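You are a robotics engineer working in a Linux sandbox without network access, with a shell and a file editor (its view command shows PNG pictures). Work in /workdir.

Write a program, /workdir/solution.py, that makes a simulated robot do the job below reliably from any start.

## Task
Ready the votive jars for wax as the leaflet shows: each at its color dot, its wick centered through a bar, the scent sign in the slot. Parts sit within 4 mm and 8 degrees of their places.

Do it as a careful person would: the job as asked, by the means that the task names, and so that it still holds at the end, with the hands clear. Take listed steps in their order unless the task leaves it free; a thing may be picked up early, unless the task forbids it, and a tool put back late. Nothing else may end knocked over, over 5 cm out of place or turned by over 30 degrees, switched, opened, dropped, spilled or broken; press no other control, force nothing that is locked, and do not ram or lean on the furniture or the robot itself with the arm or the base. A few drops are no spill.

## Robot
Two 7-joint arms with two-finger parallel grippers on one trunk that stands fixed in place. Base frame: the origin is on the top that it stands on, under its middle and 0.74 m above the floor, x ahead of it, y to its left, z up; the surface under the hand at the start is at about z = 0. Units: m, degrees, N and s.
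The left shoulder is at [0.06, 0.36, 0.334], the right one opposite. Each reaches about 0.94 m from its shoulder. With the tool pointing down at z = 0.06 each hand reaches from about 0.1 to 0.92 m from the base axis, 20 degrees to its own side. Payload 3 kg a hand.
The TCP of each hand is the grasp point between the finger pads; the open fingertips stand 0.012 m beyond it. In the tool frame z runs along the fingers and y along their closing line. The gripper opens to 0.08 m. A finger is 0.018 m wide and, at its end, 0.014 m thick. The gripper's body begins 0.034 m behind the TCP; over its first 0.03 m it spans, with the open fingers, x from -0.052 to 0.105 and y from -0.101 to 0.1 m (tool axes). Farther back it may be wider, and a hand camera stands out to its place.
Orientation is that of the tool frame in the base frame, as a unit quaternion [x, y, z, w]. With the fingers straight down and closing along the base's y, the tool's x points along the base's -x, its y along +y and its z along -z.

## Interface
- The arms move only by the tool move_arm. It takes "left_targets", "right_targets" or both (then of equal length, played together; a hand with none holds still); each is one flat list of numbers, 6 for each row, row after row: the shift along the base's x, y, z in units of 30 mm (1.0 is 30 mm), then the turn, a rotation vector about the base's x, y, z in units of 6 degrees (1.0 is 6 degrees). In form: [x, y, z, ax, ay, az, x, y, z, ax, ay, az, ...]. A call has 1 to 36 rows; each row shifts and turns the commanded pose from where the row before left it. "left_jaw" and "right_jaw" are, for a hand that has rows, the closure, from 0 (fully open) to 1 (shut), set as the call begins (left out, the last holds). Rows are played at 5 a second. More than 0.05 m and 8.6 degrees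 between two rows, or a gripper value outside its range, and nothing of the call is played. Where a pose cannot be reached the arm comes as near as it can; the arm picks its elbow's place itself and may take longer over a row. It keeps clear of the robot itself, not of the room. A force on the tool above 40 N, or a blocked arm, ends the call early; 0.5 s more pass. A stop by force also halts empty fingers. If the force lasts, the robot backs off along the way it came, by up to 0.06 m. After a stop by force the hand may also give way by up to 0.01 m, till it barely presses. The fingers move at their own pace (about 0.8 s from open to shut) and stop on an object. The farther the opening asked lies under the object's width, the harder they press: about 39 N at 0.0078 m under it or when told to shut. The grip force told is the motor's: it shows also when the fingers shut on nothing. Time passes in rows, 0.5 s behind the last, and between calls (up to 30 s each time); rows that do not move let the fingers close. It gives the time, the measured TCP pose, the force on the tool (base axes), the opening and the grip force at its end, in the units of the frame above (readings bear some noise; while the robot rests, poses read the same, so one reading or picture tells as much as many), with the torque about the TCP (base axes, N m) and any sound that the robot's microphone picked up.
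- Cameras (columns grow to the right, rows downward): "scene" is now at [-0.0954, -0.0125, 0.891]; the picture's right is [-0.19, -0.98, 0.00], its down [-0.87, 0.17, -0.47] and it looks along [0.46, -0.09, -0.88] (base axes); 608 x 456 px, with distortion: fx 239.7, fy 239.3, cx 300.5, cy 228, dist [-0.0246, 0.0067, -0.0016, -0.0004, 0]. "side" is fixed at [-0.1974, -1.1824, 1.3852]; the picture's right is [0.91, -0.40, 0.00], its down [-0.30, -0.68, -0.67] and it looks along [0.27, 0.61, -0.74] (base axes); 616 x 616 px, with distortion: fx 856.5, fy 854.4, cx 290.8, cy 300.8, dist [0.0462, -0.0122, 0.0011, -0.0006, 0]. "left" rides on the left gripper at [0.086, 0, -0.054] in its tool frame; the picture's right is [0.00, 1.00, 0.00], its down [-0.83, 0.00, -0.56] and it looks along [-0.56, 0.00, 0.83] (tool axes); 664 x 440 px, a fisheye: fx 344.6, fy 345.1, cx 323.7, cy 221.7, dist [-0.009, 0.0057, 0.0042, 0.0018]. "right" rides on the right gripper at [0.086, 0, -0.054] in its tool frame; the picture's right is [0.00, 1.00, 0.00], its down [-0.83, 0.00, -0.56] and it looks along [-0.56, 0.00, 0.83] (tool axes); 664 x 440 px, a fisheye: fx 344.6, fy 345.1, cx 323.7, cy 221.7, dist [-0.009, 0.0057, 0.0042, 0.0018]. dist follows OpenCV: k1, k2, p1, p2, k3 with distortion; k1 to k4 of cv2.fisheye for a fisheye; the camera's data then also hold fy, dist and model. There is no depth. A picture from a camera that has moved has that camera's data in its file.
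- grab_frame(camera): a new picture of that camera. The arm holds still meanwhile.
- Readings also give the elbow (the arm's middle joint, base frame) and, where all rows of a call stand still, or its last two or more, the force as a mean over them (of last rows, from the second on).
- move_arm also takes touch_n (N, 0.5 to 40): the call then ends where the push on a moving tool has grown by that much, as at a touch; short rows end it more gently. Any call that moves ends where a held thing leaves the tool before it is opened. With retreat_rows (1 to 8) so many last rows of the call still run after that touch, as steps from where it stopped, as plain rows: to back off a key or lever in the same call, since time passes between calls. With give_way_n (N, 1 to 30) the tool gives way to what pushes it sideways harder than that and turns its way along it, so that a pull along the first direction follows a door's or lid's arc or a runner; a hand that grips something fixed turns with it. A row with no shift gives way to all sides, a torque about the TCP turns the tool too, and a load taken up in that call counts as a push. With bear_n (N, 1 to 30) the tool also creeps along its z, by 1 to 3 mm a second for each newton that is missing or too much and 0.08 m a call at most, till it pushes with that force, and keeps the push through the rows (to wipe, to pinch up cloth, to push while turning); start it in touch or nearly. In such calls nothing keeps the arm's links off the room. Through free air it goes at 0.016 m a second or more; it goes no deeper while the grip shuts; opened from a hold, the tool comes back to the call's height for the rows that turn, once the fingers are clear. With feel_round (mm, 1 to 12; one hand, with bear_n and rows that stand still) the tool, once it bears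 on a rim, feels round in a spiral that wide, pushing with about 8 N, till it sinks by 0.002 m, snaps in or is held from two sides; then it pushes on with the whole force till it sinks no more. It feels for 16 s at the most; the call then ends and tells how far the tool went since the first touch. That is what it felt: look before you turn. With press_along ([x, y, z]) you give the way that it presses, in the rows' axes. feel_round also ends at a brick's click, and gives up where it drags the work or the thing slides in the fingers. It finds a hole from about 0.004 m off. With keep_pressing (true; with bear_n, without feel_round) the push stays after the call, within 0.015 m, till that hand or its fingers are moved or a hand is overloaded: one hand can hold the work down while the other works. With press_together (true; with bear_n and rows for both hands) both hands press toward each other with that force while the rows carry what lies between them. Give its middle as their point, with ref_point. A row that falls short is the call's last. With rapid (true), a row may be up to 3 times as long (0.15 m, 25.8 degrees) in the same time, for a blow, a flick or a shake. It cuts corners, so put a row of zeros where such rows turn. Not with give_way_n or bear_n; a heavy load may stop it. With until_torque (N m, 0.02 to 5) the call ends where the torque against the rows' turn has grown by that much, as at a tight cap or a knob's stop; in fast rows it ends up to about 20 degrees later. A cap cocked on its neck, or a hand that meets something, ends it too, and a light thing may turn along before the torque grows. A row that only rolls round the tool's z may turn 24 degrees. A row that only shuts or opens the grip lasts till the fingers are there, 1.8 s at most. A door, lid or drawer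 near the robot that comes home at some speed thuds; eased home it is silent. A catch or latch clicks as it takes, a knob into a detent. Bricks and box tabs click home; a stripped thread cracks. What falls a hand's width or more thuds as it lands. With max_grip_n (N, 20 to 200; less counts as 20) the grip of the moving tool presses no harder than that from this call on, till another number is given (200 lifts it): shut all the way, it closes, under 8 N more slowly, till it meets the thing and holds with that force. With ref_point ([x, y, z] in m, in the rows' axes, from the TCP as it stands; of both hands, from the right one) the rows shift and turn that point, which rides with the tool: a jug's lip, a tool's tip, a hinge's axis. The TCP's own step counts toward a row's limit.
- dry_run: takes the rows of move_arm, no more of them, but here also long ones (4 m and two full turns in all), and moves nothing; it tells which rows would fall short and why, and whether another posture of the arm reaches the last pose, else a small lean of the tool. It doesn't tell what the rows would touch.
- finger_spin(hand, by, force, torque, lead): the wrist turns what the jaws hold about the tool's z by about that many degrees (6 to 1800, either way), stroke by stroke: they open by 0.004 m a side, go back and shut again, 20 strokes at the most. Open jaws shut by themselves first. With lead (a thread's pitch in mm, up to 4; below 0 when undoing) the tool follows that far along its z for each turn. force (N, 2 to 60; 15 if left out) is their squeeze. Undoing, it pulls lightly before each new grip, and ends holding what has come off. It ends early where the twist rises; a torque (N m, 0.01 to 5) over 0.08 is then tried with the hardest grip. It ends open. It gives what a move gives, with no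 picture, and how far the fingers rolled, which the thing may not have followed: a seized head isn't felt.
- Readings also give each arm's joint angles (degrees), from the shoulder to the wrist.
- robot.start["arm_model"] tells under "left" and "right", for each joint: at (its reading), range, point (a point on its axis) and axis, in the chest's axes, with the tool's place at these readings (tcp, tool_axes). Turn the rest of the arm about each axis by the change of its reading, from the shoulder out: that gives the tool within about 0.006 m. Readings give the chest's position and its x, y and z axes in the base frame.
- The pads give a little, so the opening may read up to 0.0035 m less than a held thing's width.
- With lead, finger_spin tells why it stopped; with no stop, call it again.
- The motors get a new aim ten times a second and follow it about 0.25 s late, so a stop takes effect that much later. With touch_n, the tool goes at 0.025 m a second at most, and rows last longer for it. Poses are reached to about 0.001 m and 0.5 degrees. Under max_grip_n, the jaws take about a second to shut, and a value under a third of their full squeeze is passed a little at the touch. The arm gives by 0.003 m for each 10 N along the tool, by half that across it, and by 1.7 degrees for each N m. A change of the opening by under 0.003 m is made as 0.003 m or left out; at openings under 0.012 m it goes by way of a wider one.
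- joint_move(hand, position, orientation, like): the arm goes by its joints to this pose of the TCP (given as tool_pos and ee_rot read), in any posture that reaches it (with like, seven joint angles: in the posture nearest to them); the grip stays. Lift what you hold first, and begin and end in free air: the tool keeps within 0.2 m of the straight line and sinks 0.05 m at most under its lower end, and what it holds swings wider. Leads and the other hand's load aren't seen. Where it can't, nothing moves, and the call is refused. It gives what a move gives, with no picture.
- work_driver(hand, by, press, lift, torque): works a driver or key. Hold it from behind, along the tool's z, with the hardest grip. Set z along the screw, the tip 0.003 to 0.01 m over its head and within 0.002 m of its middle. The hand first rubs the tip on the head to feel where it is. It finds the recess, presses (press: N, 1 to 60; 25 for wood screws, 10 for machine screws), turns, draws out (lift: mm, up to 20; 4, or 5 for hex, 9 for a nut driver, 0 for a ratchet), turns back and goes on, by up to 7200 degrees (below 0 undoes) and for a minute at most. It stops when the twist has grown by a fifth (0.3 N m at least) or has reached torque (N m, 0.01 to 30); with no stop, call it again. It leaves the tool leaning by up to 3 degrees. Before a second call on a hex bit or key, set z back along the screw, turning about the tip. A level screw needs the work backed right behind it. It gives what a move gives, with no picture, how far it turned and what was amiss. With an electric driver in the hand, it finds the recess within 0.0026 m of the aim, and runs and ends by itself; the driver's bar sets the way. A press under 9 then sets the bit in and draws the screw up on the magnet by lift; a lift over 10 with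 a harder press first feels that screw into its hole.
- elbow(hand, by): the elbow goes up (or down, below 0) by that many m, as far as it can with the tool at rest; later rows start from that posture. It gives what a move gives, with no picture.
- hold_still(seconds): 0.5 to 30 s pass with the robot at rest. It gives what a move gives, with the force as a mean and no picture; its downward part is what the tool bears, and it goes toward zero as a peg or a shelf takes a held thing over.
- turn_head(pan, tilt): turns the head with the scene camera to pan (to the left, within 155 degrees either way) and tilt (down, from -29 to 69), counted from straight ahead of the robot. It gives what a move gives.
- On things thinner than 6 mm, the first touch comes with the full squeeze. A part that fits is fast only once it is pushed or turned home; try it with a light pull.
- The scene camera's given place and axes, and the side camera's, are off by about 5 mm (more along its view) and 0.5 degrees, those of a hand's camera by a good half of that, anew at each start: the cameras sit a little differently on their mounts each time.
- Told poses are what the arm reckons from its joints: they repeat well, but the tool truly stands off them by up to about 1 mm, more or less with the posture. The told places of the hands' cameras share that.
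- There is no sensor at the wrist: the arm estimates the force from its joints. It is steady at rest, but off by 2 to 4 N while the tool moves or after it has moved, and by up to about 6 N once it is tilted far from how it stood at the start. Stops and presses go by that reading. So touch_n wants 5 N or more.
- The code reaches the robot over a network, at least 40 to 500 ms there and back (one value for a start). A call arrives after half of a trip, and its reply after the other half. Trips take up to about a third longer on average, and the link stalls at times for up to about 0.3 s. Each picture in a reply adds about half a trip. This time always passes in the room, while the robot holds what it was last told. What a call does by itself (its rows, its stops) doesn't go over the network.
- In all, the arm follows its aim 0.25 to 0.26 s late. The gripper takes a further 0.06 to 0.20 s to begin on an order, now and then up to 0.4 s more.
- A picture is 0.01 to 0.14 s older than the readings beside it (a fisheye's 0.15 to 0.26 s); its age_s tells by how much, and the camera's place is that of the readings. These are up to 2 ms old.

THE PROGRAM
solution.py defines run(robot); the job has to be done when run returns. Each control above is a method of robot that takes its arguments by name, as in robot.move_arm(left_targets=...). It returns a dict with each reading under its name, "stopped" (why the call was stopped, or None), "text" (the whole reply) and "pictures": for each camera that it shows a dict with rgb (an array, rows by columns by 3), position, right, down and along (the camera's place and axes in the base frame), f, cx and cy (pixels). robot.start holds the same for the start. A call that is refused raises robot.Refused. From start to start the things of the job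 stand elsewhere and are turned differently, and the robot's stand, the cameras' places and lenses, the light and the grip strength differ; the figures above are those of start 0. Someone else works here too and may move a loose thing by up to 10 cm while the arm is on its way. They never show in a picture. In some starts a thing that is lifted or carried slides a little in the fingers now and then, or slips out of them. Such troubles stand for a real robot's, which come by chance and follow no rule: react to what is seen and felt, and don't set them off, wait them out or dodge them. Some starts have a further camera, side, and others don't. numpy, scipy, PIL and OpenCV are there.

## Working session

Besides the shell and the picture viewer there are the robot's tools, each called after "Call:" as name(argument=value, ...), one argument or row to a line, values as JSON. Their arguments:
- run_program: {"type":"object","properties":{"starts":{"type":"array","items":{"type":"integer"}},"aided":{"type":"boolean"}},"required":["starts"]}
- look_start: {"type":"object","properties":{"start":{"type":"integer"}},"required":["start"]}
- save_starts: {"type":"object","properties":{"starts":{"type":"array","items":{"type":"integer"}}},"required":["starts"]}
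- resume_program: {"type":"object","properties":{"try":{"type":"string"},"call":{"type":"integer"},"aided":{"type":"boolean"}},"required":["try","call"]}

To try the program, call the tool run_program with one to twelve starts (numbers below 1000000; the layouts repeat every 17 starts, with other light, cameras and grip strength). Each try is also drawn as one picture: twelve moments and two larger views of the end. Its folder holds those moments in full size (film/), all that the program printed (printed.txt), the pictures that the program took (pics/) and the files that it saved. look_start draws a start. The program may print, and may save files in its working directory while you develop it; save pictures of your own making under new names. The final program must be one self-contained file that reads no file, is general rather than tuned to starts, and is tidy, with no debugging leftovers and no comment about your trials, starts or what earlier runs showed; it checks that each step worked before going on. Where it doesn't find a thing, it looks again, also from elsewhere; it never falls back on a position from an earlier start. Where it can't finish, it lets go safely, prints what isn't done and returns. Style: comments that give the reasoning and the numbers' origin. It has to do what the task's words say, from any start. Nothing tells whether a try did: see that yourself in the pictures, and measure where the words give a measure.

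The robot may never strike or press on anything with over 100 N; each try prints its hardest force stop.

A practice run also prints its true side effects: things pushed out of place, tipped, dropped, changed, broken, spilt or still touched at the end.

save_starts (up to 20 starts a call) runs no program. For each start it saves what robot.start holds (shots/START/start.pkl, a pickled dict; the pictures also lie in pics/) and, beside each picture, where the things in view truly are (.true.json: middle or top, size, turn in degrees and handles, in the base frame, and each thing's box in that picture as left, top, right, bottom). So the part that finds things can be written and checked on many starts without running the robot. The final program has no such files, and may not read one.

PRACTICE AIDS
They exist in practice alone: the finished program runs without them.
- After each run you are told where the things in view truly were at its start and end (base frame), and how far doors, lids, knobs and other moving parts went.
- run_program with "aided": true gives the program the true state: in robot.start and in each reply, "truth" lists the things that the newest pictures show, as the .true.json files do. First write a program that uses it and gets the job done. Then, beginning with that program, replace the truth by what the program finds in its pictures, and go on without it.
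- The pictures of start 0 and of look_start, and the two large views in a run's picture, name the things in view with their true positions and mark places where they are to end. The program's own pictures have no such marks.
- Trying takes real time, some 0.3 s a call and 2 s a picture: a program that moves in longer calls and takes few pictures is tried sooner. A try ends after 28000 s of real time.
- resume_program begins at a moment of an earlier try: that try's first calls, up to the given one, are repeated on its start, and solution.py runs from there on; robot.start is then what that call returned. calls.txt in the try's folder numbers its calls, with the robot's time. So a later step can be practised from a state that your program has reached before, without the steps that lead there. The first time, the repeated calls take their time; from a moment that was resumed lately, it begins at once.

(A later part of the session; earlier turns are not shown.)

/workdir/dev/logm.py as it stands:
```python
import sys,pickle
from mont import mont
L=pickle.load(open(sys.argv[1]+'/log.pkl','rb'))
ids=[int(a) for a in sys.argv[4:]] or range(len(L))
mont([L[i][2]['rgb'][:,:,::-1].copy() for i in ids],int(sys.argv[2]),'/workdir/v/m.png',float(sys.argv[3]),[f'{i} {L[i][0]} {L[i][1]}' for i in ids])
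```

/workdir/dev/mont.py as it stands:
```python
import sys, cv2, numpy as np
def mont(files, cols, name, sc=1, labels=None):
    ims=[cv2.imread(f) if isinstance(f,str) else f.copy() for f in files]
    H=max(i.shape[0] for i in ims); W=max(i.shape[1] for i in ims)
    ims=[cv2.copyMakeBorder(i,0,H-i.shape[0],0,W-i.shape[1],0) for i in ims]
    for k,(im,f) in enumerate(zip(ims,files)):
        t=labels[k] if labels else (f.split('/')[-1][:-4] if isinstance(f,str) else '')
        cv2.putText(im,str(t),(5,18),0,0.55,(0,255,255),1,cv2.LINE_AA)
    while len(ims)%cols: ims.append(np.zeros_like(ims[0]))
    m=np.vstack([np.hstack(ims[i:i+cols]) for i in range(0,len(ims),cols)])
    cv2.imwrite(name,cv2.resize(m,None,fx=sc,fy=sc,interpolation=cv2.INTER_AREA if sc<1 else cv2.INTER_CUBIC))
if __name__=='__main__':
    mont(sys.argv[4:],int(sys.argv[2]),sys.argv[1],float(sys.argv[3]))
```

```bash
cd /workdir; cat src/20_robot_shape.py; cat dev/xlib.py; cat dev/vis0.py
```

```text
# ----------------------------------------------------------------------------
# The robot's shape and reach
# ----------------------------------------------------------------------------

HANDS = ("left", "right")
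FULL_OPENING = 0.08
FINGERTIP = 0.012                       # beyond the TCP
TOOL_DOWN = np.diag([-1.0, 1.0, -1.0])  # fingers down, closing along the base's y
# The hand camera's nominal mount: it looks 34 degrees off the fingers' direction.
CAMERA_MOUNT = shift(0.086, 0, -0.054) @ turn("y", -34.2) @ turn("z", 90)

# Outlines within the given envelope of the gripper, as one hand's camera shows the other.
HAND_BODY = [
    box((-0.020, 0.020), (-0.094, 0.094), (-0.042, -0.034)),
    box((-0.025, 0.025), (-0.102, 0.102), (-0.062, -0.040)),
    box((-0.032, 0.032), (-0.102, 0.102), (-0.105, -0.060)),
    box((-0.053, -0.020), (-0.018, 0.018), (-0.090, -0.039)),   # block on its back
    box((0.070, 0.110), (-0.015, 0.015), (-0.088, -0.043)),     # camera
    box((0.030, 0.080), (-0.010, 0.010), (-0.100, -0.062)),     # camera bracket
    capsule((0, 0, -0.135), (0, 0, -0.240), 0.052),             # last link
]
FINGER = [box((-0.009, 0.009), (0, 0.014), (-0.006, FINGERTIP)),
          box((-0.010, 0.010), (0.002, 0.020), (-0.016, -0.006)),
          box((-0.0105, 0.0105), (0.006, 0.027), (-0.034, -0.016))]
# The head's post: its foot, the plate on that, and the pole that leans back.
HEAD_POST = [cylinder(0.05, (0, 0.09)), box((-0.10, 0.08), (-0.028, 0.028), (0.085, 0.115)),
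             capsule((-0.01, 0, 0.1), (-0.165, 0, 0.85), 0.028)]


def fingers(opening):
    return [solid.at(turn("z", side) @ shift(y=opening / 2))
            for solid in FINGER for side in (0, 180)]


def tool_poses(states):
    """Poses from rows of (x, y, z, yaw, pitch, roll).

    All angles zero is fingers down with the camera toward the robot. Pitch turns
    about the closing line; above zero it lifts the camera over the fingertips.
    """
    states = np.atleast_2d(states)
    poses = np.tile(np.eye(4), (len(states), 1, 1))
    angles = states[:, 3:] * (1, 1, -1)
    poses[:, :3, :3] = Rotation.from_euler("ZYX", angles, degrees=True).as_matrix() @ TOOL_DOWN
    poses[:, :3, 3] = states[:, :3]
    return poses


def states_of(poses):
    poses = poses.reshape(-1, 4, 4)
    angles = Rotation.from_matrix(poses[:, :3, :3] @ TOOL_DOWN).as_euler("ZYX", degrees=True)
    return np.hstack([poses[:, :3, 3], angles * (1, 1, -1)])


class ArmModel:
    """Where an arm's links are: as its joints read, or for a planned pose of the tool."""

    # From the joints' places in arm_model: shoulder to elbow, elbow to wrist, and
    # the last joint's offset from the wrist, beside and along the tool.
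    UPPER, FORE, BESIDE, ALONG = 0.3266, 0.3928, 0.088, 0.207
    # The elbow's range leaves 0.213 to 0.719 m between shoulder and wrist.
    SPAN = (0.232, 0.695)

    def __init__(self, model, chest):
        self.model, self.chest = model, np.array(chest)
        self.shoulder = self.chest + model["point"][1]
        # The last joint's range, as a turn of the tool against the arm's plane.
        sense = -np.array(model["axis"][6]) @ np.array(model["tool_axes"][2])
        low, high = np.sort(np.sign(sense) * np.array(model["range"][6]))
        self.twist_range = max(low + 12, -170), min(high - 12, 170)
        foot = shift(*self.shoulder[:2])
        self.pedestal = placed([cylinder(0.074, (0, 0.06)), cylinder(0.062, (0.06, 0.30)),
                                box((-0.155, 0.01), (-0.095, 0.095), (0, 0.10))], foot)
        # The shoulder turns with the arm; its x points the way that the arm reaches.
        self.shoulder_solids = [capsule((0, -0.065, 0), (0, 0.065, 0), 0.066),
                                capsule((0, -0.035, -0.07), (0, 0.035, -0.07), 0.062)]

    def links(self, angles):
        """Solids round the moving links at these joint readings, and the tool's pose."""
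        pose, points, axes = shift(*self.chest), [], []
        for angle, at, point, axis in zip(angles, self.model["at"], self.model["point"],
                                          self.model["axis"]):
            points.append(apply(pose, point))
            axes.append(pose[:3, :3] @ axis)
            spin = nudge(np.r_[0, 0, 0, np.radians(angle - at) * np.array(axis)])
            pose = pose @ shift(*point) @ spin @ shift(*-np.array(point))
        solids = [capsule(points[i] - 0.065 * axes[i], points[i] + 0.065 * axes[i], 0.064)
                  for i in (1, 3, 5)]
        solids += [capsule(points[1], points[2], 0.068), capsule(points[2], points[3], 0.068),
                   capsule(points[3], points[5], 0.075),
                   capsule(points[1] - (0, 0, 0.07), points[1], 0.09)]
        tool = pose @ pose_of(self.model["tcp"], np.array(self.model["tool_axes"]).T)
        return solids + placed(HAND_BODY + fingers(0.04), tool)

    def posture(self, poses):
        """The elbow-up posture that the arm prefers, for each of a stack of tool poses."""
        along = poses[:, :3, 2]
        joint = poses[:, :3, 3] - self.ALONG * along - self.shoulder
        fore = unit(joint * (1, 1, 0)) + (0, 0, -0.6)
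        for _ in range(12):
            # The wrist's offset lies in the plane of the forearm and the tool.
            beside = unit(fore - along * (fore * along).sum(1, keepdims=True))
            wrist = joint - self.BESIDE * beside
            span = norm(wrist)
            outward = unit(wrist * (1, 1, 0))
            cosine = (self.UPPER ** 2 + span ** 2 - self.FORE ** 2) / (2 * self.UPPER * span)
            rise = np.arcsin(wrist[:, 2] / span) + np.arccos(np.clip(cosine, -1, 1))
            elbow = self.UPPER * (outward * np.cos(rise)[:, None]
                                  + np.outer(np.sin(rise), (0, 0, 1)))
            # The forearm's own axis passes 12 degrees above the line from the elbow.
            slope = np.arctan2((wrist - elbow)[:, 2], ((wrist - elbow) * outward).sum(1)) - 0.212
            fore = outward * np.cos(slope)[:, None] + np.outer(np.sin(slope), (0, 0, 1))
        sideways = np.cross((0, 0, 1), outward)
        hinge = np.cross(beside, along)
        bend = np.degrees(np.arccos(np.clip((fore * along).sum(1), -1, 1)))
        roll = np.degrees(np.arccos(np.clip((hinge * sideways).sum(1), -1, 1)))
        twist = np.degrees(np.arctan2((beside * poses[:, :3, 1]).sum(1) * -1,
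                                      (beside * poses[:, :3, 0]).sum(1) * -1))
        # Ease: 0 at a limit, 1 well inside all of them. A straight wrist is singular.
        ease = np.minimum.reduce([
            (span - self.SPAN[0]) / 0.05, (self.SPAN[1] - span) / 0.05, (bend - 18) / 15,
            (135 - bend) / 20, (115 - roll) / 35, (norm(wrist[:, :2]) - 0.12) / 0.06,
            (twist - self.twist_range[0]) / 25, (self.twist_range[1] - twist) / 25])
        balls = [(wrist + side * hinge, 0.056) for side in (-0.06, 0, 0.06)]
        balls += [(wrist + (elbow - wrist) * share, 0.07) for share in (0.25, 0.5, 0.75)]
        balls += [(elbow + side * sideways, 0.066) for side in (-0.065, 0.065)]
        return dict(ease=np.minimum(ease, 1), twist=twist, outward=outward, sideways=sideways,
                    centres=np.stack([c for c, _ in balls], 1) + self.shoulder,
                    radii=np.array([r for _, r in balls]))

    def room(self, poses, obstacles, enough):
        """The ease of each pose, and the arm's gap from obstacles and its own pedestal."""
        posture = self.posture(poses)
        gaps = np.full(len(poses), enough)
        for obstacle in obstacles + self.pedestal:
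            gaps = np.minimum(gaps, (obstacle.distance(posture["centres"])
                                     - posture["radii"]).min(1))
        frames = np.tile(shift(*self.shoulder), (len(poses), 1, 1))
        frames[:, :3, 0], frames[:, :3, 1] = posture["outward"], posture["sideways"]
        own = clearance(inverse(frames) @ poses, HAND_BODY, self.shoulder_solids, enough)
        return posture["ease"], np.minimum(gaps, own)
import numpy as np, cv2, pickle, time, math
from scipy.spatial.transform import Rotation as Rot
DOWN = Rot.from_quat([0,1,0,0]).as_matrix()
def ori(yaw=0, pitch=0, roll=0):
    # yaw about base z, then pitch about tool y, roll about tool x
    return Rot.from_euler('z',yaw,degrees=True).as_matrix() @ DOWN @ Rot.from_euler('y',pitch,degrees=True).as_matrix() @ Rot.from_euler('x',roll,degrees=True).as_matrix()
class X:
    def __init__(s, robot):
        s.r=robot; s.last=robot.start; s.log=[]
    def pose(s,h):
        return np.array(s.last[h+'_tool_pos']), Rot.from_quat(s.last[h+'_ee_rot']).as_matrix()
    def go(s,h,p,R=None,step=0.04,ang=8,tail=0,show=False,**kw):
        p0,R0=s.pose(h)
        if R is None: R=R0
        d=np.array(p)-p0; rv=Rot.from_matrix(R@R0.T).as_rotvec(degrees=True)
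        n=max(1,int(np.ceil(max(np.linalg.norm(d)/step,np.linalg.norm(rv)/ang))))
        rows=[list(d/n/0.03)+list(rv/n/6)]*n+[[0]*6]*tail
        while rows:
            s.last=s.r.move_arm(**{h+'_targets':[float(v) for r in rows[:36] for v in r]},**kw)
            rows=rows[36:]
            if s.last['stopped']: break
        p1,R1=s.pose(h)
        print(h,'go',np.round(p,4),'err mm',np.round((p1-p)*1000,1),'deg',np.round(Rot.from_matrix(R1@R.T).as_rotvec(degrees=True),2),'stop',s.last['stopped'],'t',s.last['clock'],'F',s.last[h+'_wrist_force'],'open',s.last[h+'_opening'],s.last[h+'_grasp_force'])
        if show: print(s.last['text'])
        return s.last
    def jaw(s,h,w,n=5,**kw):
        s.last=s.r.move_arm(**{h+'_targets':[0.0]*6*n,h+'_jaw':float(1-w/0.08)},**kw)
        print(h,'jaw',w,'->',s.last[h+'_opening'],s.last[h+'_grasp_force'],s.last[h+'_wrist_force'],s.last[h+'_tool_pos'],s.last['stopped'],s.last['clock'])
    def look(s,c,tag=''):
        s.last=s.r.hold_still(seconds=0.6)
        r=s.r.grab_frame(camera=c)
        s.log.append((tag,c,r['pictures'][c],{k:v for k,v in s.last.items() if k not in('pictures','text')}))
        return r
    def save(s):
        pickle.dump(s.log,open('log.pkl','wb'))

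def aim(cam,target,down):
    """tool pose that puts the hand camera at cam looking at target, picture's down near `down`"""
    cam=np.array(cam,float); a=np.array(target)-cam; a/=np.linalg.norm(a)
    d=np.array(down,float); d-=a*(d@a); d/=np.linalg.norm(d); r=np.cross(d,a)
    M=np.array([[0,1,0],[-0.827,0,-0.562],[-0.562,0,0.827]]).T
    R=np.array([r,d,a]).T@M.T; u,_,vt=np.linalg.svd(R); R=u@vt
    return cam-R@[0.086,0,-0.054],R
import numpy as np, cv2, pickle, json
from scipy.spatial.transform import Rotation as Rot
from scipy.optimize import least_squares
from scipy.ndimage import map_coordinates, gaussian_filter
def loadpic(path):
    d=json.load(open(path[:-4]+'.json')); d['rgb']=cv2.imread(path)[:,:,::-1].copy(); return d
class V:
    def __init__(s,p):
        s.p=p; s.rgb=p['rgb']; s.c=np.array(p['position'],float)
        R=np.array([p['right'],p['down'],p['along']],float).T
        u,_,vt=np.linalg.svd(R); s.R=u@vt; s.corr=np.zeros(6)
        s.img=s.rgb.astype(np.float32)
    def pose(s,corr=None):
        corr=s.corr if corr is None else corr
        return s.c+s.R@corr[:3], s.R@Rot.from_rotvec(corr[3:6]).as_matrix()
    def proj(s,P,corr=None):
        c,R=s.pose(corr); q=(np.asarray(P,float)-c)@R; p=s.p; k=p['dist']
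        fs=1+(corr[6] if corr is not None and len(corr)>6 else 0)
        if p['model']=='fisheye':
            r=np.hypot(q[...,0],q[...,1])+1e-12; t=np.arctan2(r,q[...,2]); t2=t*t
            d=t*(1+t2*(k[0]+t2*(k[1]+t2*(k[2]+t2*k[3]))))/r*fs
            return np.stack([p['cx']+p['f']*d*q[...,0],p['cy']+p['fy']*d*q[...,1]],-1)
        x=q[...,0]/q[...,2]; y=q[...,1]/q[...,2]; r2=x*x+y*y; d=1+r2*(k[0]+r2*(k[1]+r2*k[4]))
        return np.stack([p['cx']+p['f']*(x*d+2*k[2]*x*y+k[3]*(r2+2*x*x)),p['cy']+p['fy']*(y*d+k[2]*(r2+2*y*y)+2*k[3]*x*y)],-1)
    def ray(s,uv,corr=None):
        c,R=s.pose(corr); p=s.p; k=p['dist']; uv=np.asarray(uv,float)
        x=(uv[...,0]-p['cx'])/p['f']; y=(uv[...,1]-p['cy'])/p['fy']
        if p['model']=='fisheye':
            d=np.hypot(x,y)+1e-12; t=d.copy()
            for _ in range(8):
                t2=t*t; t=d/(1+t2*(k[0]+t2*(k[1]+t2*(k[2]+t2*k[3]))))
            q=np.stack([np.sin(t)*x/d,np.sin(t)*y/d,np.cos(t)],-1)
        else:
            a,b=x.copy(),y.copy()
            for _ in range(8):
                r2=a*a+b*b; d=1+r2*(k[0]+r2*(k[1]+r2*k[4]))
                a,b=(x-2*k[2]*a*b-k[3]*(r2+2*a*a))/d,(y-k[2]*(r2+2*b*b)-2*k[3]*a*b)/d
            q=np.stack([a,b,np.ones_like(a)],-1); q/=np.linalg.norm(q,axis=-1,keepdims=True)
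        return c,q@R.T
    def plane(s,uv,z,corr=None):
        c,d=s.ray(uv,corr); return c+d*((z-c[2])/d[...,2])[...,None]
    def ortho(s,o,ex,ey,w,h,res):
        a,b=np.meshgrid((np.arange(w)-w/2)*res,(np.arange(h)-h/2)*res)
        uv=s.proj(np.array(o)+a[...,None]*np.array(ex)+b[...,None]*np.array(ey)).astype(np.float32)
        return cv2.remap(s.rgb,uv[...,0],uv[...,1],cv2.INTER_CUBIC)
def tri(obs):
    A=np.zeros((3,3)); b=np.zeros(3)
    for v,uv in obs:
        c,d=v.ray(uv); M=np.eye(3)-np.outer(d,d); A+=M; b+=M@c
    return np.linalg.solve(A,b)
def save(name,rgb,sc=1):
    cv2.imwrite(name,cv2.resize(np.ascontiguousarray(rgb[:,:,::-1]),None,fx=sc,fy=sc,interpolation=cv2.INTER_CUBIC))
```

View /workdir/start0/pics/000_scene.png

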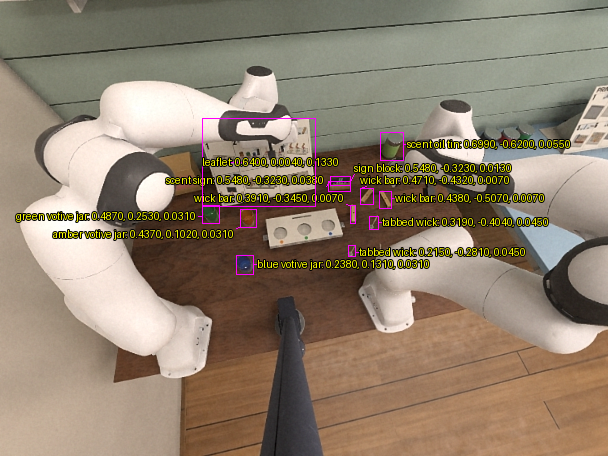

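```bash
cd /workdir; ls shots/0 shots/0/pics; python3 dev/logm.py runs/004_start4 4 0.5; python3 -c "
import json,glob
for n in range(17):
    t={}
    for f in glob.glob(f'shots/{n}/pics/*.true.json'):
        d=json.load(open(f))
        L=d if isinstance(d,list) else d.get('things',d)
        for o in L:
            t[(o['name'],tuple(o['centre']))]=o
    print(n,'; '.join(f\"{k[0].split()[0][:5]}{k[0].split()[-1][:3]} {k[1][0]:.2f},{k[1][1]:.2f},{o['yaw']:.0f}\" for k,o in sorted(t.items())))
"
```

```text
shots/0:
pics
start.pkl

shots/0/pics:
000_left.json
000_left.png
000_left.true.json
000_right.json
000_right.png
000_right.true.json
000_scene.json
000_scene.png
000_scene.true.json
000_side.json
000_side.png
000_side.true.json
0 amberjar 0.44,0.10,-127; bluejar 0.24,0.13,-57; greenjar 0.49,0.25,-95; leafllea 0.64,0.00,-87; scenttin 0.70,-0.62,0; scentsig 0.55,-0.32,-95; signblo 0.55,-0.32,-95; tabbewic 0.20,-0.40,-110; tabbewic 0.21,-0.28,-99; tabbewic 0.32,-0.40,-128; wickbar 0.39,-0.34,-16; wickbar 0.44,-0.51,6; wickbar 0.47,-0.43,-48
1 amberjar 0.17,-0.03,176; bluejar 0.11,0.15,42; greenjar 0.52,0.10,23; leafllea 0.65,-0.22,-91; scenttin 0.70,-0.72,0; scentsig 0.46,-0.49,-82; signblo 0.46,-0.49,-82; soybox 0.69,0.28,-84; tabbewic 0.18,-0.39,-88; tabbewic 0.22,-0.46,-86; tabbewic 0.38,-0.52,-88; wickbar 0.32,-0.46,14; wickbar 0.48,-0.38,22; wickbar 0.56,-0.51,-80
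2 amberjar 0.19,-0.05,157; bluejar 0.22,0.28,103; greenjar 0.31,0.15,-28; leafllea 0.64,-0.03,-91; scenttin 0.70,-0.62,0; scentsig 0.51,-0.40,-96; signblo 0.51,-0.40,-96; soybox 0.69,0.38,-84; tabbewic 0.26,-0.28,-93; tabbewic 0.30,-0.40,-78; tabbewic 0.34,-0.51,-98; wickbar 0.38,-0.41,-8; wickbar 0.39,-0.34,148; wickbar 0.41,-0.53,62
3 amberjar 0.20,0.23,97; bluejar 0.44,0.33,43; greenjar 0.54,0.24,94; leafllea 0.62,-0.11,-96; scenttin 0.70,-0.52,0; scentsig 0.46,-0.29,-70; signblo 0.46,-0.29,-70; soybox 0.69,0.48,-84; tabbewic 0.21,-0.30,-118; tabbewic 0.26,-0.23,-86; tabbewic 0.27,-0.17,-83; wickbar 0.35,-0.23,19; wickbar 0.35,-0.31,13; wickbar 0.47,-0.41,-9
4 amberjar 0.23,0.16,-153; bluejar 0.26,0.29,-28; greenjar 0.44,0.28,-145; leafllea 0.59,0.00,-98; scenttin 0.70,-0.52,0; scentsig 0.46,-0.29,-88; signblo 0.46,-0.29,-88; tabbewic 0.17,-0.23,-71; tabbewic 0.23,-0.25,-54; tabbewic 0.33,-0.40,-124; wickbar 0.33,-0.35,12; wickbar 0.35,-0.25,-5; wickbar 0.55,-0.39,177
5 amberjar 0.29,0.23,83; bluejar 0.10,0.24,-134; greenjar 0.43,0.22,39; leafllea 0.59,-0.09,-91; scenttin 0.70,-0.52,0; scentsig 0.45,-0.32,-81; signblo 0.45,-0.32,-81; tabbewic 0.12,-0.24,-63; tabbewic 0.19,-0.18,-123; tabbewic 0.25,-0.25,-62; wickbar 0.34,-0.28,-1; wickbar 0.34,-0.38,-170; wickbar 0.37,-0.23,-19
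6 amberjar 0.36,0.30,146; bluejar 0.36,0.40,100; greenjar 0.53,0.39,81; leafllea 0.61,0.11,-87; scenttin 0.70,-0.42,0; scentsig 0.46,-0.13,-83; signblo 0.46,-0.13,-83; soybox 0.69,0.58,-84; tabbewic 0.18,-0.17,-54; tabbewic 0.26,-0.09,-107; tabbewic 0.31,-0.28,-62; wickbar 0.34,-0.12,-1; wickbar 0.36,-0.17,146; wickbar 0.42,-0.27,79
7 amberjar 0.41,0.29,-69; bluejar 0.24,0.27,-86; greenjar 0.39,0.38,-75; leafllea 0.62,0.21,-79; scenttin 0.70,-0.42,0; scentsig 0.50,-0.21,-63; signblo 0.50,-0.21,-63; tabbewic 0.14,-0.19,-86; tabbewic 0.26,-0.14,-104; tabbewic 0.31,-0.26,-107; wickbar 0.33,-0.19,35; wickbar 0.40,-0.30,-25; wickbar 0.56,-0.08,162
8 amberjar 0.18,0.20,-112; bluejar 0.28,0.40,-30; greenjar 0.42,0.37,88; leafllea 0.62,0.01,-93; scenttin 0.70,-0.42,0; scentsig 0.45,-0.22,-101; signblo 0.45,-0.22,-101; soybox 0.69,0.58,-84; tabbewic 0.17,-0.03,-88; tabbewic 0.19,-0.28,-67; tabbewic 0.28,-0.19,-117; wickbar 0.35,-0.21,-11; wickbar 0.37,-0.14,34; wickbar 0.42,-0.39,-157
9 amberjar 0.20,0.07,65; bluejar 0.06,0.19,140; greenjar 0.35,0.21,129; leafllea 0.62,0.04,-88; scenttin 0.70,-0.52,0; scentsig 0.53,-0.25,-65; signblo 0.53,-0.25,-65; tabbewic 0.23,-0.27,-110; tabbewic 0.30,-0.24,-119; tabbewic 0.37,-0.23,-59; wickbar 0.25,-0.14,-110; wickbar 0.32,-0.34,-36; wickbar 0.43,-0.43,14
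10 amberjar 0.24,0.40,22; bluejar 0.20,0.58,115; greenjar 0.39,0.57,-20; leafllea 0.57,0.26,-99; scentsig 0.47,-0.10,-111; signblo 0.47,-0.10,-111; soybox 0.69,0.68,-84; tabbewic 0.13,0.01,-63; tabbewic 0.23,-0.01,-125; tabbewic 0.24,-0.15,-61; wickbar 0.33,-0.05,-19; wickbar 0.35,0.01,13; wickbar 0.44,-0.21,19
11 amberjar 0.26,0.14,-116; bluejar 0.10,0.21,112; greenjar 0.30,0.30,88; leafllea 0.55,-0.04,-72; scenttin 0.65,-0.57,0; scentsig 0.44,-0.38,-100; signblo 0.44,-0.38,-100; tabbewic 0.24,-0.26,-62; tabbewic 0.24,-0.34,-105; tabbewic 0.31,-0.41,-104; wickbar 0.17,-0.18,20; wickbar 0.26,-0.50,154; wickbar 0.33,-0.33,143
12 amberjar 0.28,0.53,2; bluejar 0.17,0.52,14; greenjar 0.38,0.55,69; leafllea 0.59,0.31,-82; scenttin 0.70,-0.22,0; scentsig 0.54,0.02,-105; signblo 0.54,0.02,-105; tabbewic 0.14,0.06,-91; tabbewic 0.16,-0.06,-56; tabbewic 0.22,0.07,-110; wickbar 0.33,0.07,5; wickbar 0.35,-0.03,-24; wickbar 0.46,-0.06,156
13 amberjar 0.21,0.15,-61; bluejar 0.32,0.38,-178; greenjar 0.44,0.22,-179; leafllea 0.61,0.01,-96; scenttin 0.70,-0.47,0; scentsig 0.46,-0.19,-89; signblo 0.46,-0.19,-89; soybox 0.69,0.53,-84; tabbewic 0.12,-0.06,-86; tabbewic 0.24,-0.20,-114; tabbewic 0.27,-0.36,-79; wickbar 0.39,-0.20,57; wickbar 0.41,-0.32,163; wickbar 0.45,-0.39,166
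14 amberjar 0.25,0.19,-24; bluejar 0.09,0.20,16; greenjar 0.45,0.10,0; leafllea 0.61,0.06,-89; scenttin 0.65,-0.52,0; scentsig 0.51,-0.25,-79; signblo 0.51,-0.25,-79; tabbewic 0.13,-0.14,-101; tabbewic 0.22,-0.36,-109; tabbewic 0.32,-0.35,-91; wickbar 0.28,-0.29,94; wickbar 0.30,-0.20,-14; wickbar 0.40,-0.34,-127
15 amberjar 0.28,0.23,94; bluejar 0.29,0.38,179; greenjar 0.44,0.23,53; leafllea 0.64,-0.02,-88; scenttin 0.70,-0.52,0; scentsig 0.51,-0.30,-116; signblo 0.51,-0.30,-116; soybox 0.69,0.48,-84; tabbewic 0.19,-0.20,-124; tabbewic 0.30,-0.27,-116; tabbewic 0.33,-0.35,-111; wickbar 0.30,-0.44,-108; wickbar 0.40,-0.33,-23; wickbar 0.48,-0.12,-83
16 amberjar 0.23,0.10,168; bluejar 0.13,0.19,-36; greenjar 0.32,0.31,121; leafllea 0.59,0.08,-84; scenttin 0.70,-0.57,0; scentsig 0.55,-0.21,-107; signblo 0.55,-0.21,-107; tabbewic 0.14,-0.21,-113; tabbewic 0.17,-0.28,-109; tabbewic 0.37,-0.32,-79; wickbar 0.34,-0.49,54; wickbar 0.40,-0.40,24; wickbar 0.46,-0.30,37
```

View /workdir/v/m.png

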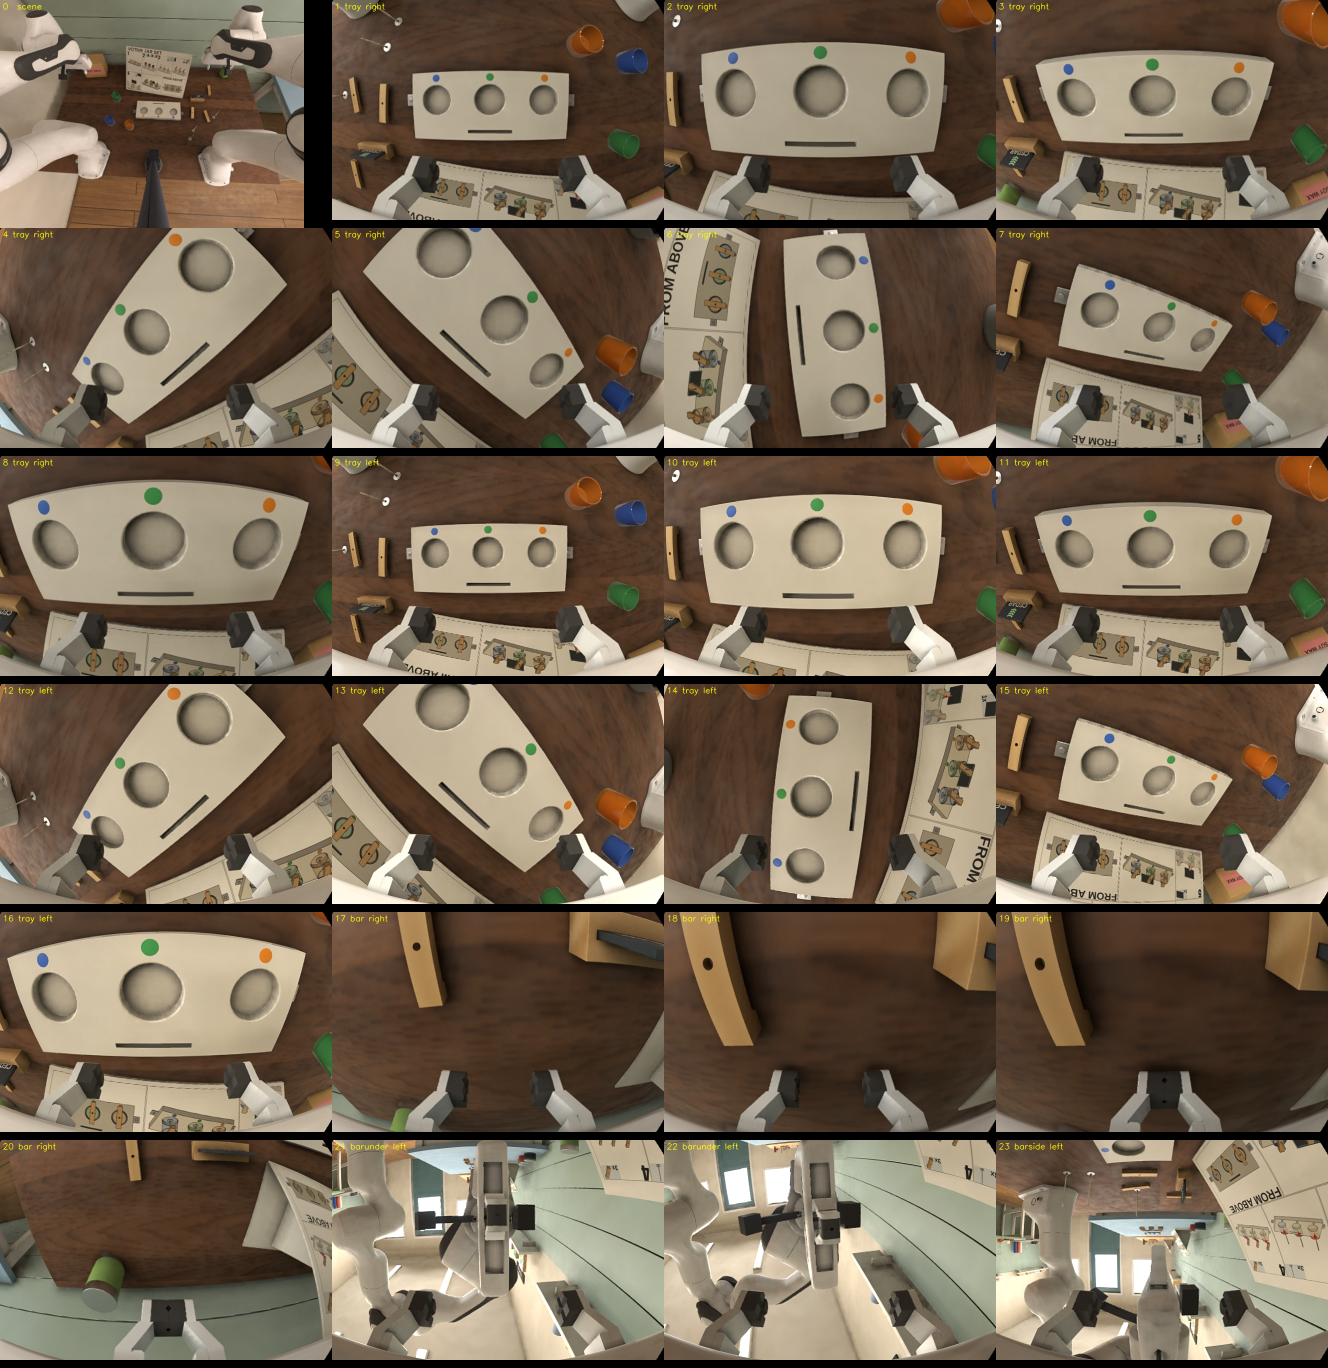

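```bash
cd /workdir; cat dev/t3.py; cat dev/e2.py; cat dev/logm.py; cat dev/mont.py; python3 - <<'E'
import pickle
s=pickle.load(open('shots/0/start.pkl','rb'))
print(s.keys()); print({k:v for k,v in s['pictures']['left'].items() if k!='rgb'}); print(s['arm_model']['left'])
E
```

```text
from vis0 import *
import sys
L=pickle.load(open('../runs/004_start4/log.pkl','rb'))
vs=[V(l[2]) for l in L if l[0]=='tray' and l[1]==sys.argv[1]]
print(vs[1].plane(np.array([(984-797)/.6,63/.6]),0.02),vs[1].plane(np.array([(879-797)/.6,70/.6]),0.02))
for l in L:
    if l[0]=='tray' and l[1]==sys.argv[1]:
        v=V(l[2]); Rt=Rot.from_quat(l[3][l[1]+'_ee_rot']).as_matrix(); print(np.round(Rt.T@(v.c-l[3][l[1]+'_tool_pos'])*1000,1),np.round(Rot.from_matrix(Rt.T@v.R).as_euler('xyz',degrees=True),2),end=' | ')
print()
names=['x','y','yaw','z','sp','dx','dr','sx','sw','sl','x0','x1','hl','bias']
g0=np.array([0.355,-0.012,0.035,0.022,0.1,-0.042,0.007,0.058,0.003,0.041,-0.053,0.074,0.15,0])
def curves(g):
    x,y,yaw,z,sp,dx,dr,sx,sw,sl,x0,x1,hl,b=g
    out=[] # pts, outward (from bright to dark) normals
    a=np.linspace(0,2*np.pi,24,endpoint=False); u=np.stack([np.cos(a),np.sin(a)],1)
    for k in(-1,0,1): out.append((np.array([dx,k*sp])+dr*u,-u))
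    def seg(p,q,n,N):
        t=np.linspace(0,1,N)[:,None]; out.append((np.array(p)*(1-t)+np.array(q)*t,np.tile(n,(N,1))))
    seg((sx-sw,-sl+.004),(sx-sw,sl-.004),(1,0),25); seg((sx+sw,-sl+.004),(sx+sw,sl-.004),(-1,0),25)
    seg((sx-.001,-sl),(sx+.001,-sl),(0,1),3); seg((sx-.001,sl),(sx+.001,sl),(0,-1),3)
    seg((x1,-hl+.005),(x1,hl-.005),(1,0),50); seg((x0,-hl+.005),(x0,hl-.005),(-1,0),50)
    for s in(-1,1):
        seg((x0+.004,s*hl),(-.02,s*hl),(0,s),10); seg((.03,s*hl),(x1-.004,s*hl),(0,s),10)
    P=np.vstack([o[0] for o in out]); N=np.vstack([o[1] for o in out]).astype(float); idx=np.concatenate([[i]*len(o[0]) for i,o in enumerate(out)])
    R=np.array([[np.cos(yaw),-np.sin(yaw)],[np.sin(yaw),np.cos(yaw)]])
    P=np.c_[P@R.T+[x,y],np.full(len(P),z)]; N=np.c_[N@R.T,np.zeros(len(P))]
    return P,N,idx
def measure(v,g,corr,rng):
    P,N,idx=curves(g); T=np.cross(N,[0,0,1]); uv=v.proj(P,corr); t=v.proj(P+T*1e-4,corr)-uv; t/=np.linalg.norm(t,axis=1,keepdims=True)
    n=np.c_[-t[:,1],t[:,0]]; n*=np.sign(((v.proj(P+N*1e-4,corr)-uv)*n).sum(1))[:,None]
    s=np.arange(-rng-1,rng+1.01,0.25); q=uv[:,None]+s[None,:,None]*n[:,None]
    im=gaussian_filter(v.img.min(2),0.7); pr=map_coordinates(im,[q[...,1],q[...,0]],order=3)
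    d=-(pr[:,4:]-pr[:,:-4]); ss=s[2:-2]; k=np.clip(d.argmax(1),1,d.shape[1]-2); i=np.arange(len(k))
    a,b,c=d[i,k-1],d[i,k],d[i,k+1]; off=ss[k]+0.25*0.5*(a-c)/(a-2*b+c-1e-9)
    cam=v.pose(corr)[0]; facing=((cam-P)*N).sum(1)>0
    ok=(b>8)&(abs(off)<rng-.5)&(uv[:,0]>8)&(uv[:,0]<655)&(uv[:,1]>8)&(uv[:,1]<295)&~(facing&(idx>=7))
    return np.where(ok)[0],(uv+off[:,None]*n)[ok],n[ok]
for fs in (0,1):
  x=np.r_[g0,np.zeros(6+fs)]
  for rng in (20,14,10,6,4,3,2,2):
    ms=[measure(v,x[:14],x[14:],rng) for v in vs]
    def res(x):
        P=curves(x[:14])[0]
        return np.concatenate([((v.proj(P[i],x[14:])-uv)*n).sum(1)+x[13] for v,(i,uv,n) in zip(vs,ms)]+[[(x[5]+0.042)*1e5]])
    r=least_squares(res,x,loss='cauchy',f_scale=rng/6,x_scale='jac'); x=r.x
  print(len(r.fun),np.median(abs(r.fun)),[float(np.round(np.median(abs(((v.proj(curves(x[:14])[0][i],x[14:])-uv)*n).sum(1)+x[13])),2)) for v,(i,uv,n) in zip(vs,ms)])
  print({k:round(float(v)*1000,2) for k,v in zip(names,x)},x[14:17]*1000,np.degrees(x[17:20]),x[20:])
def run(robot):
    x=X(robot)
    x.go('left',[0.40,0.42,0.33])
    x.look('scene')
    T=[0.37,-0.01,0.02]
    def calib(h,sg):
        for cam,dn in [([0.33,-0.01,0.33],[1,0,0]),([0.33,-0.01,0.20],[1,0,0]),([0.25,-0.01,0.20],[1,0,0]),([0.36,0.07,0.2],[1,-1.2,0]),([0.36,-0.09,0.2],[1,1.2,0]),([0.37,-0.01,0.25],[0.1,-sg,0]),([0.25,-0.15*1,0.25],[1,0.5,0])]:
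            p,R=aim(cam,T,dn); x.go(h,p,R); x.look(h,'tray')
        x.go(h,[0.37,-0.01,0.10],ori()); x.look(h,'tray')
        x.go(h,[0.37,-0.01,0.25],ori())
    calib('right',-1)
    x.go('right',[0.547,-0.39,0.25],ori(-3))
    calib('left',1)
    # bar
    x.jaw('right',0.04)
    x.go('right',[0.547,-0.39,0.06]); x.look('right','bar')
    x.go('right',[0.547,-0.39,0.018],step=0.02); x.look('right','bar')
    x.jaw('right',0.0,max_grip_n=20,n=8); x.look('right','bar')
    x.go('right',[0.547,-0.39,0.25]); x.look('right','bar')
    x.go('right',[0.40,-0.10,0.30],ori(0,0,-80))
    print(x.pose('right'))
    x.go('left',[0.35,0.25,0.3])
    p,R=aim([0.39,0.06,0.275],[0.40,-0.10,0.33],[0,0,1]); x.go('left',p,R); x.look('left','barunder')
    p,R=aim([0.36,0.04,0.21],[0.40,-0.10,0.32],[0,0,1]); x.go('left',p,R); x.look('left','barunder')
    x.go('left',[0.35,0.25,0.3],ori())
    x.go('right',[0.40,-0.10,0.20],ori(0,0,0))
    p,R=aim([0.40,0.13,0.19],[0.40,-0.10,0.19],[0,0,1]); x.go('left',p,R); x.look('left','barside')
    x.go('left',[0.35,0.25,0.3],ori())
    x.save()
import sys,pickle
from mont import mont
L=pickle.load(open(sys.argv[1]+'/log.pkl','rb'))
ids=[int(a) for a in sys.argv[4:]] or range(len(L))
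mont([L[i][2]['rgb'][:,:,::-1].copy() for i in ids],int(sys.argv[2]),'/workdir/v/m.png',float(sys.argv[3]),[f'{i} {L[i][0]} {L[i][1]}' for i in ids])
import sys, cv2, numpy as np
def mont(files, cols, name, sc=1, labels=None):
    ims=[cv2.imread(f) if isinstance(f,str) else f.copy() for f in files]
    H=max(i.shape[0] for i in ims); W=max(i.shape[1] for i in ims)
    ims=[cv2.copyMakeBorder(i,0,H-i.shape[0],0,W-i.shape[1],0) for i in ims]
    for k,(im,f) in enumerate(zip(ims,files)):
        t=labels[k] if labels else (f.split('/')[-1][:-4] if isinstance(f,str) else '')
        cv2.putText(im,str(t),(5,18),0,0.55,(0,255,255),1,cv2.LINE_AA)
    while len(ims)%cols: ims.append(np.zeros_like(ims[0]))
    m=np.vstack([np.hstack(ims[i:i+cols]) for i in range(0,len(ims),cols)])
    cv2.imwrite(name,cv2.resize(m,None,fx=sc,fy=sc,interpolation=cv2.INTER_AREA if sc<1 else cv2.INTER_CUBIC))
if __name__=='__main__':
    mont(sys.argv[4:],int(sys.argv[2]),sys.argv[1],float(sys.argv[3]))
dict_keys(['stopped', 'text', 'clock', 'left_tool_pos', 'left_ee_rot', 'left_wrist_force', 'left_ft_torque', 'left_opening', 'left_grasp_force', 'left_joint angles', 'left_elbow', 'right_tool_pos', 'right_ee_rot', 'right_wrist_force', 'right_ft_torque', 'right_opening', 'right_grasp_force', 'right_joint angles', 'right_elbow', 'chest position', 'chest axes', 'head pan, tilt', 'pictures', 'arm_model'])
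{'position': array([ 0.4953, -0.0335,  0.2992]), 'right': array([6.0e-04, 1.0e+00, 1.5e-03]), 'down': array([ 0.827 , -0.0013,  0.5621]), 'along': array([ 0.5621,  0.0009, -0.827 ]), 'f': 344.6, 'cx': 323.7, 'cy': 221.7, 'fy': 345.1, 'dist': array([-0.009 ,  0.0057,  0.0042,  0.0018]), 'model': 'fisheye', 'age_s': 0.172}
{'at': [36.86, 22.67, 0.15, 100.53, -0.08, 56.79, 37.04], 'range': [[-164.0, 164.0], [-99.0, 99.0], [-164.0, 164.0], [6.0, 174.0], [-164.0, 164.0], [-33.0, 179.0], [-209.0, 119.0]], 'point': [[0.06, 0.36, 0.0], [0.06, 0.36, 0.0], [0.1575, 0.2869, 0.2916], [0.2182, 0.2411, 0.2598], [0.5109, 0.0205, 0.1186], [0.5109, 0.0205, 0.1186], [0.5811, -0.0325, 0.0116]], 'axis': [[0.0, 0.0, -1.0], [0.5998, 0.8001, 0.0], [-0.3084, 0.2312, -0.9227], [0.6017, 0.7987, -0.001], [-0.668, 0.5039, 0.5476], [0.6024, 0.7982, 0.0002], [-0.0002, -0.0002, 1.0]], 'slides': [False, False, False, False, False, False, False], 'tcp': [0.5811, -0.0325, -0.0884], 'tool_axes': [[-1.0, -0.0001, -0.0002], [-0.0001, 1.0, 0.0002], [0.0002, 0.0002, -1.0]]}
```

```bash
cd /workdir; python3 - <<'E'
import pickle,numpy as np
for n in range(17):
    s=pickle.load(open(f'shots/{n}/start.pkl','rb'))
    p=s['pictures']
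    print(n,s['left_tool_pos'],s['right_tool_pos'],s['left_ee_rot'],s['right_ee_rot'],[(p[h]['model'],p[h]['rgb'].shape[:2],p[h]['f']) for h in('left','right')],s['chest position'])
E
python3 dev/mont.py v/m.png 4 0.55 shots/{1,2,6,10,11,12,14,16}/pics/000_scene.png; grep -n -i -A3 "dry" runs/00*/printed.txt | head -30; cat runs/003_start5/calls.txt | head
```

```text
0 [0.5812, -0.0324, 0.2453] [0.3453, -0.473, 0.2537] [0.0, 1.0, 0.0, 0.0] [0.0, 1.0, 0.0, 0.0] [('fisheye', (440, 664), 344.6), ('fisheye', (440, 664), 344.6)] [0.0001, 0.0001, 0.3341]
1 [0.4849, -0.0023, 0.3397] [0.4206, -0.4998, 0.3198] [0.001, 1.0, 0.0, 0.0] [0.0, 1.0, 0.0, 0.0] [('fisheye', (440, 664), 344.6), ('fisheye', (440, 664), 344.6)] [-0.0001, -0.0, 0.3341]
2 [0.6459, -0.0237, 0.2421] [0.3735, -0.4949, 0.2496] [0.0, 1.0, 0.0, 0.0] [0.001, 1.0, 0.001, -0.002] [('fisheye', (440, 664), 344.6), ('fisheye', (440, 664), 344.6)] [0.0002, -0.0001, 0.334]
3 [0.642, 0.1449, 0.3145] [0.5959, -0.3497, 0.2651] [0.0, 1.0, 0.0, 0.0] [0.0, 1.0, 0.0, 0.0] [('fisheye', (440, 664), 344.6), ('fisheye', (440, 664), 344.6)] [0.0001, 0.0001, 0.3339]
4 [0.5449, 0.0888, 0.3189] [0.4612, -0.3174, 0.3265] [0.0, 1.0, 0.0, 0.0] [0.0, 1.0, -0.001, 0.001] [('fisheye', (440, 664), 344.6), ('fisheye', (440, 664), 344.6)] [0.0001, -0.0, 0.3339]
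5 [0.5578, 0.0531, 0.3377] [0.6946, -0.3594, 0.2407] [0.001, 1.0, 0.001, 0.0] [0.0, 1.0, 0.001, 0.0] [('fisheye', (440, 664), 344.6), ('fisheye', (440, 664), 344.6)] [-0.0001, -0.0001, 0.3339]
6 [0.4998, 0.3114, 0.2836] [0.6213, -0.1954, 0.3434] [0.0, 1.0, 0.0, 0.0] [0.0, 1.0, 0.0, 0.001] [('fisheye', (440, 664), 344.6), ('fisheye', (440, 664), 344.6)] [-0.0, -0.0001, 0.3341]
7 [0.4977, 0.2054, 0.3006] [0.4911, -0.2293, 0.2644] [0.002, 1.0, 0.0, 0.001] [0.0, 1.0, 0.0, 0.0] [('fisheye', (440, 664), 344.6), ('fisheye', (440, 664), 344.6)] [-0.0001, 0.0001, 0.334]
8 [0.6341, 0.2265, 0.2525] [0.5271, -0.272, 0.2423] [-0.001, 1.0, 0.0, -0.001] [0.0, 1.0, 0.0, 0.0] [('fisheye', (440, 664), 344.6), ('fisheye', (440, 664), 344.6)] [0.0, -0.0, 0.3341]
9 [0.5964, 0.0771, 0.2682] [0.4336, -0.3543, 0.3343] [0.0, 1.0, 0.0, 0.0] [0.0, 1.0, 0.0, 0.001] [('fisheye', (440, 664), 344.6), ('fisheye', (440, 664), 344.6)] [-0.0001, 0.0001, 0.3341]
10 [0.4662, 0.4847, 0.3333] [0.4782, 0.0828, 0.2579] [0.0, 1.0, -0.001, 0.0] [0.0, 1.0, 0.0, 0.0] [('fisheye', (440, 664), 344.6), ('fisheye', (440, 664), 344.6)] [0.0001, -0.0001, 0.3341]
11 [0.5865, -0.025, 0.28] [0.356, -0.3958, 0.2927] [0.0, 1.0, 0.0, 0.0] [0.0, 1.0, -0.001, -0.001] [('fisheye', (440, 664), 344.6), ('fisheye', (440, 664), 344.6)] [0.0001, -0.0, 0.3341]
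12 [0.3493, 0.5023, 0.3214] [0.4842, 0.0294, 0.2504] [0.0, 1.0, 0.0, -0.001] [0.0, 1.0, 0.0, 0.0] [('fisheye', (440, 664), 344.6), ('fisheye', (440, 664), 344.6)] [-0.0001, -0.0001, 0.3339]
13 [0.5997, 0.1423, 0.2453] [0.6305, -0.3006, 0.2689] [0.0, 1.0, 0.001, 0.0] [-0.001, 1.0, 0.0, 0.0] [('fisheye', (440, 664), 344.6), ('fisheye', (440, 664), 344.6)] [-0.0, -0.0, 0.334]
14 [0.6209, 0.0544, 0.28] [0.574, -0.398, 0.2783] [0.0, 1.0, 0.0, 0.0] [0.0, 1.0, 0.0, 0.0] [('fisheye', (440, 664), 344.6), ('fisheye', (440, 664), 344.6)] [-0.0001, 0.0001, 0.3342]
15 [0.6698, 0.1972, 0.3357] [0.5636, -0.3507, 0.2451] [0.0, 1.0, 0.0, 0.0] [0.0, 1.0, 0.0, 0.0] [('fisheye', (440, 664), 344.6), ('fisheye', (440, 664), 344.6)] [-0.0002, -0.0001, 0.334]
16 [0.5418, 0.0011, 0.275] [0.4194, -0.4775, 0.3483] [0.0, 1.0, 0.0, 0.0] [0.0, 1.0, 0.0, -0.001] [('fisheye', (440, 664), 344.6), ('fisheye', (440, 664), 344.6)] [-0.0001, -0.0, 0.3339]
1 3.5 s move_arm
2 3.6 s grab_frame
3 5.5 s move_arm
4 8.2 s move_arm
5 8.2 s grab_frame
6 9.4 s move_arm
7 9.5 s grab_frame
8 10.4 s move_arm
9 10.5 s grab_frame
10 12.9 s move_arm
```

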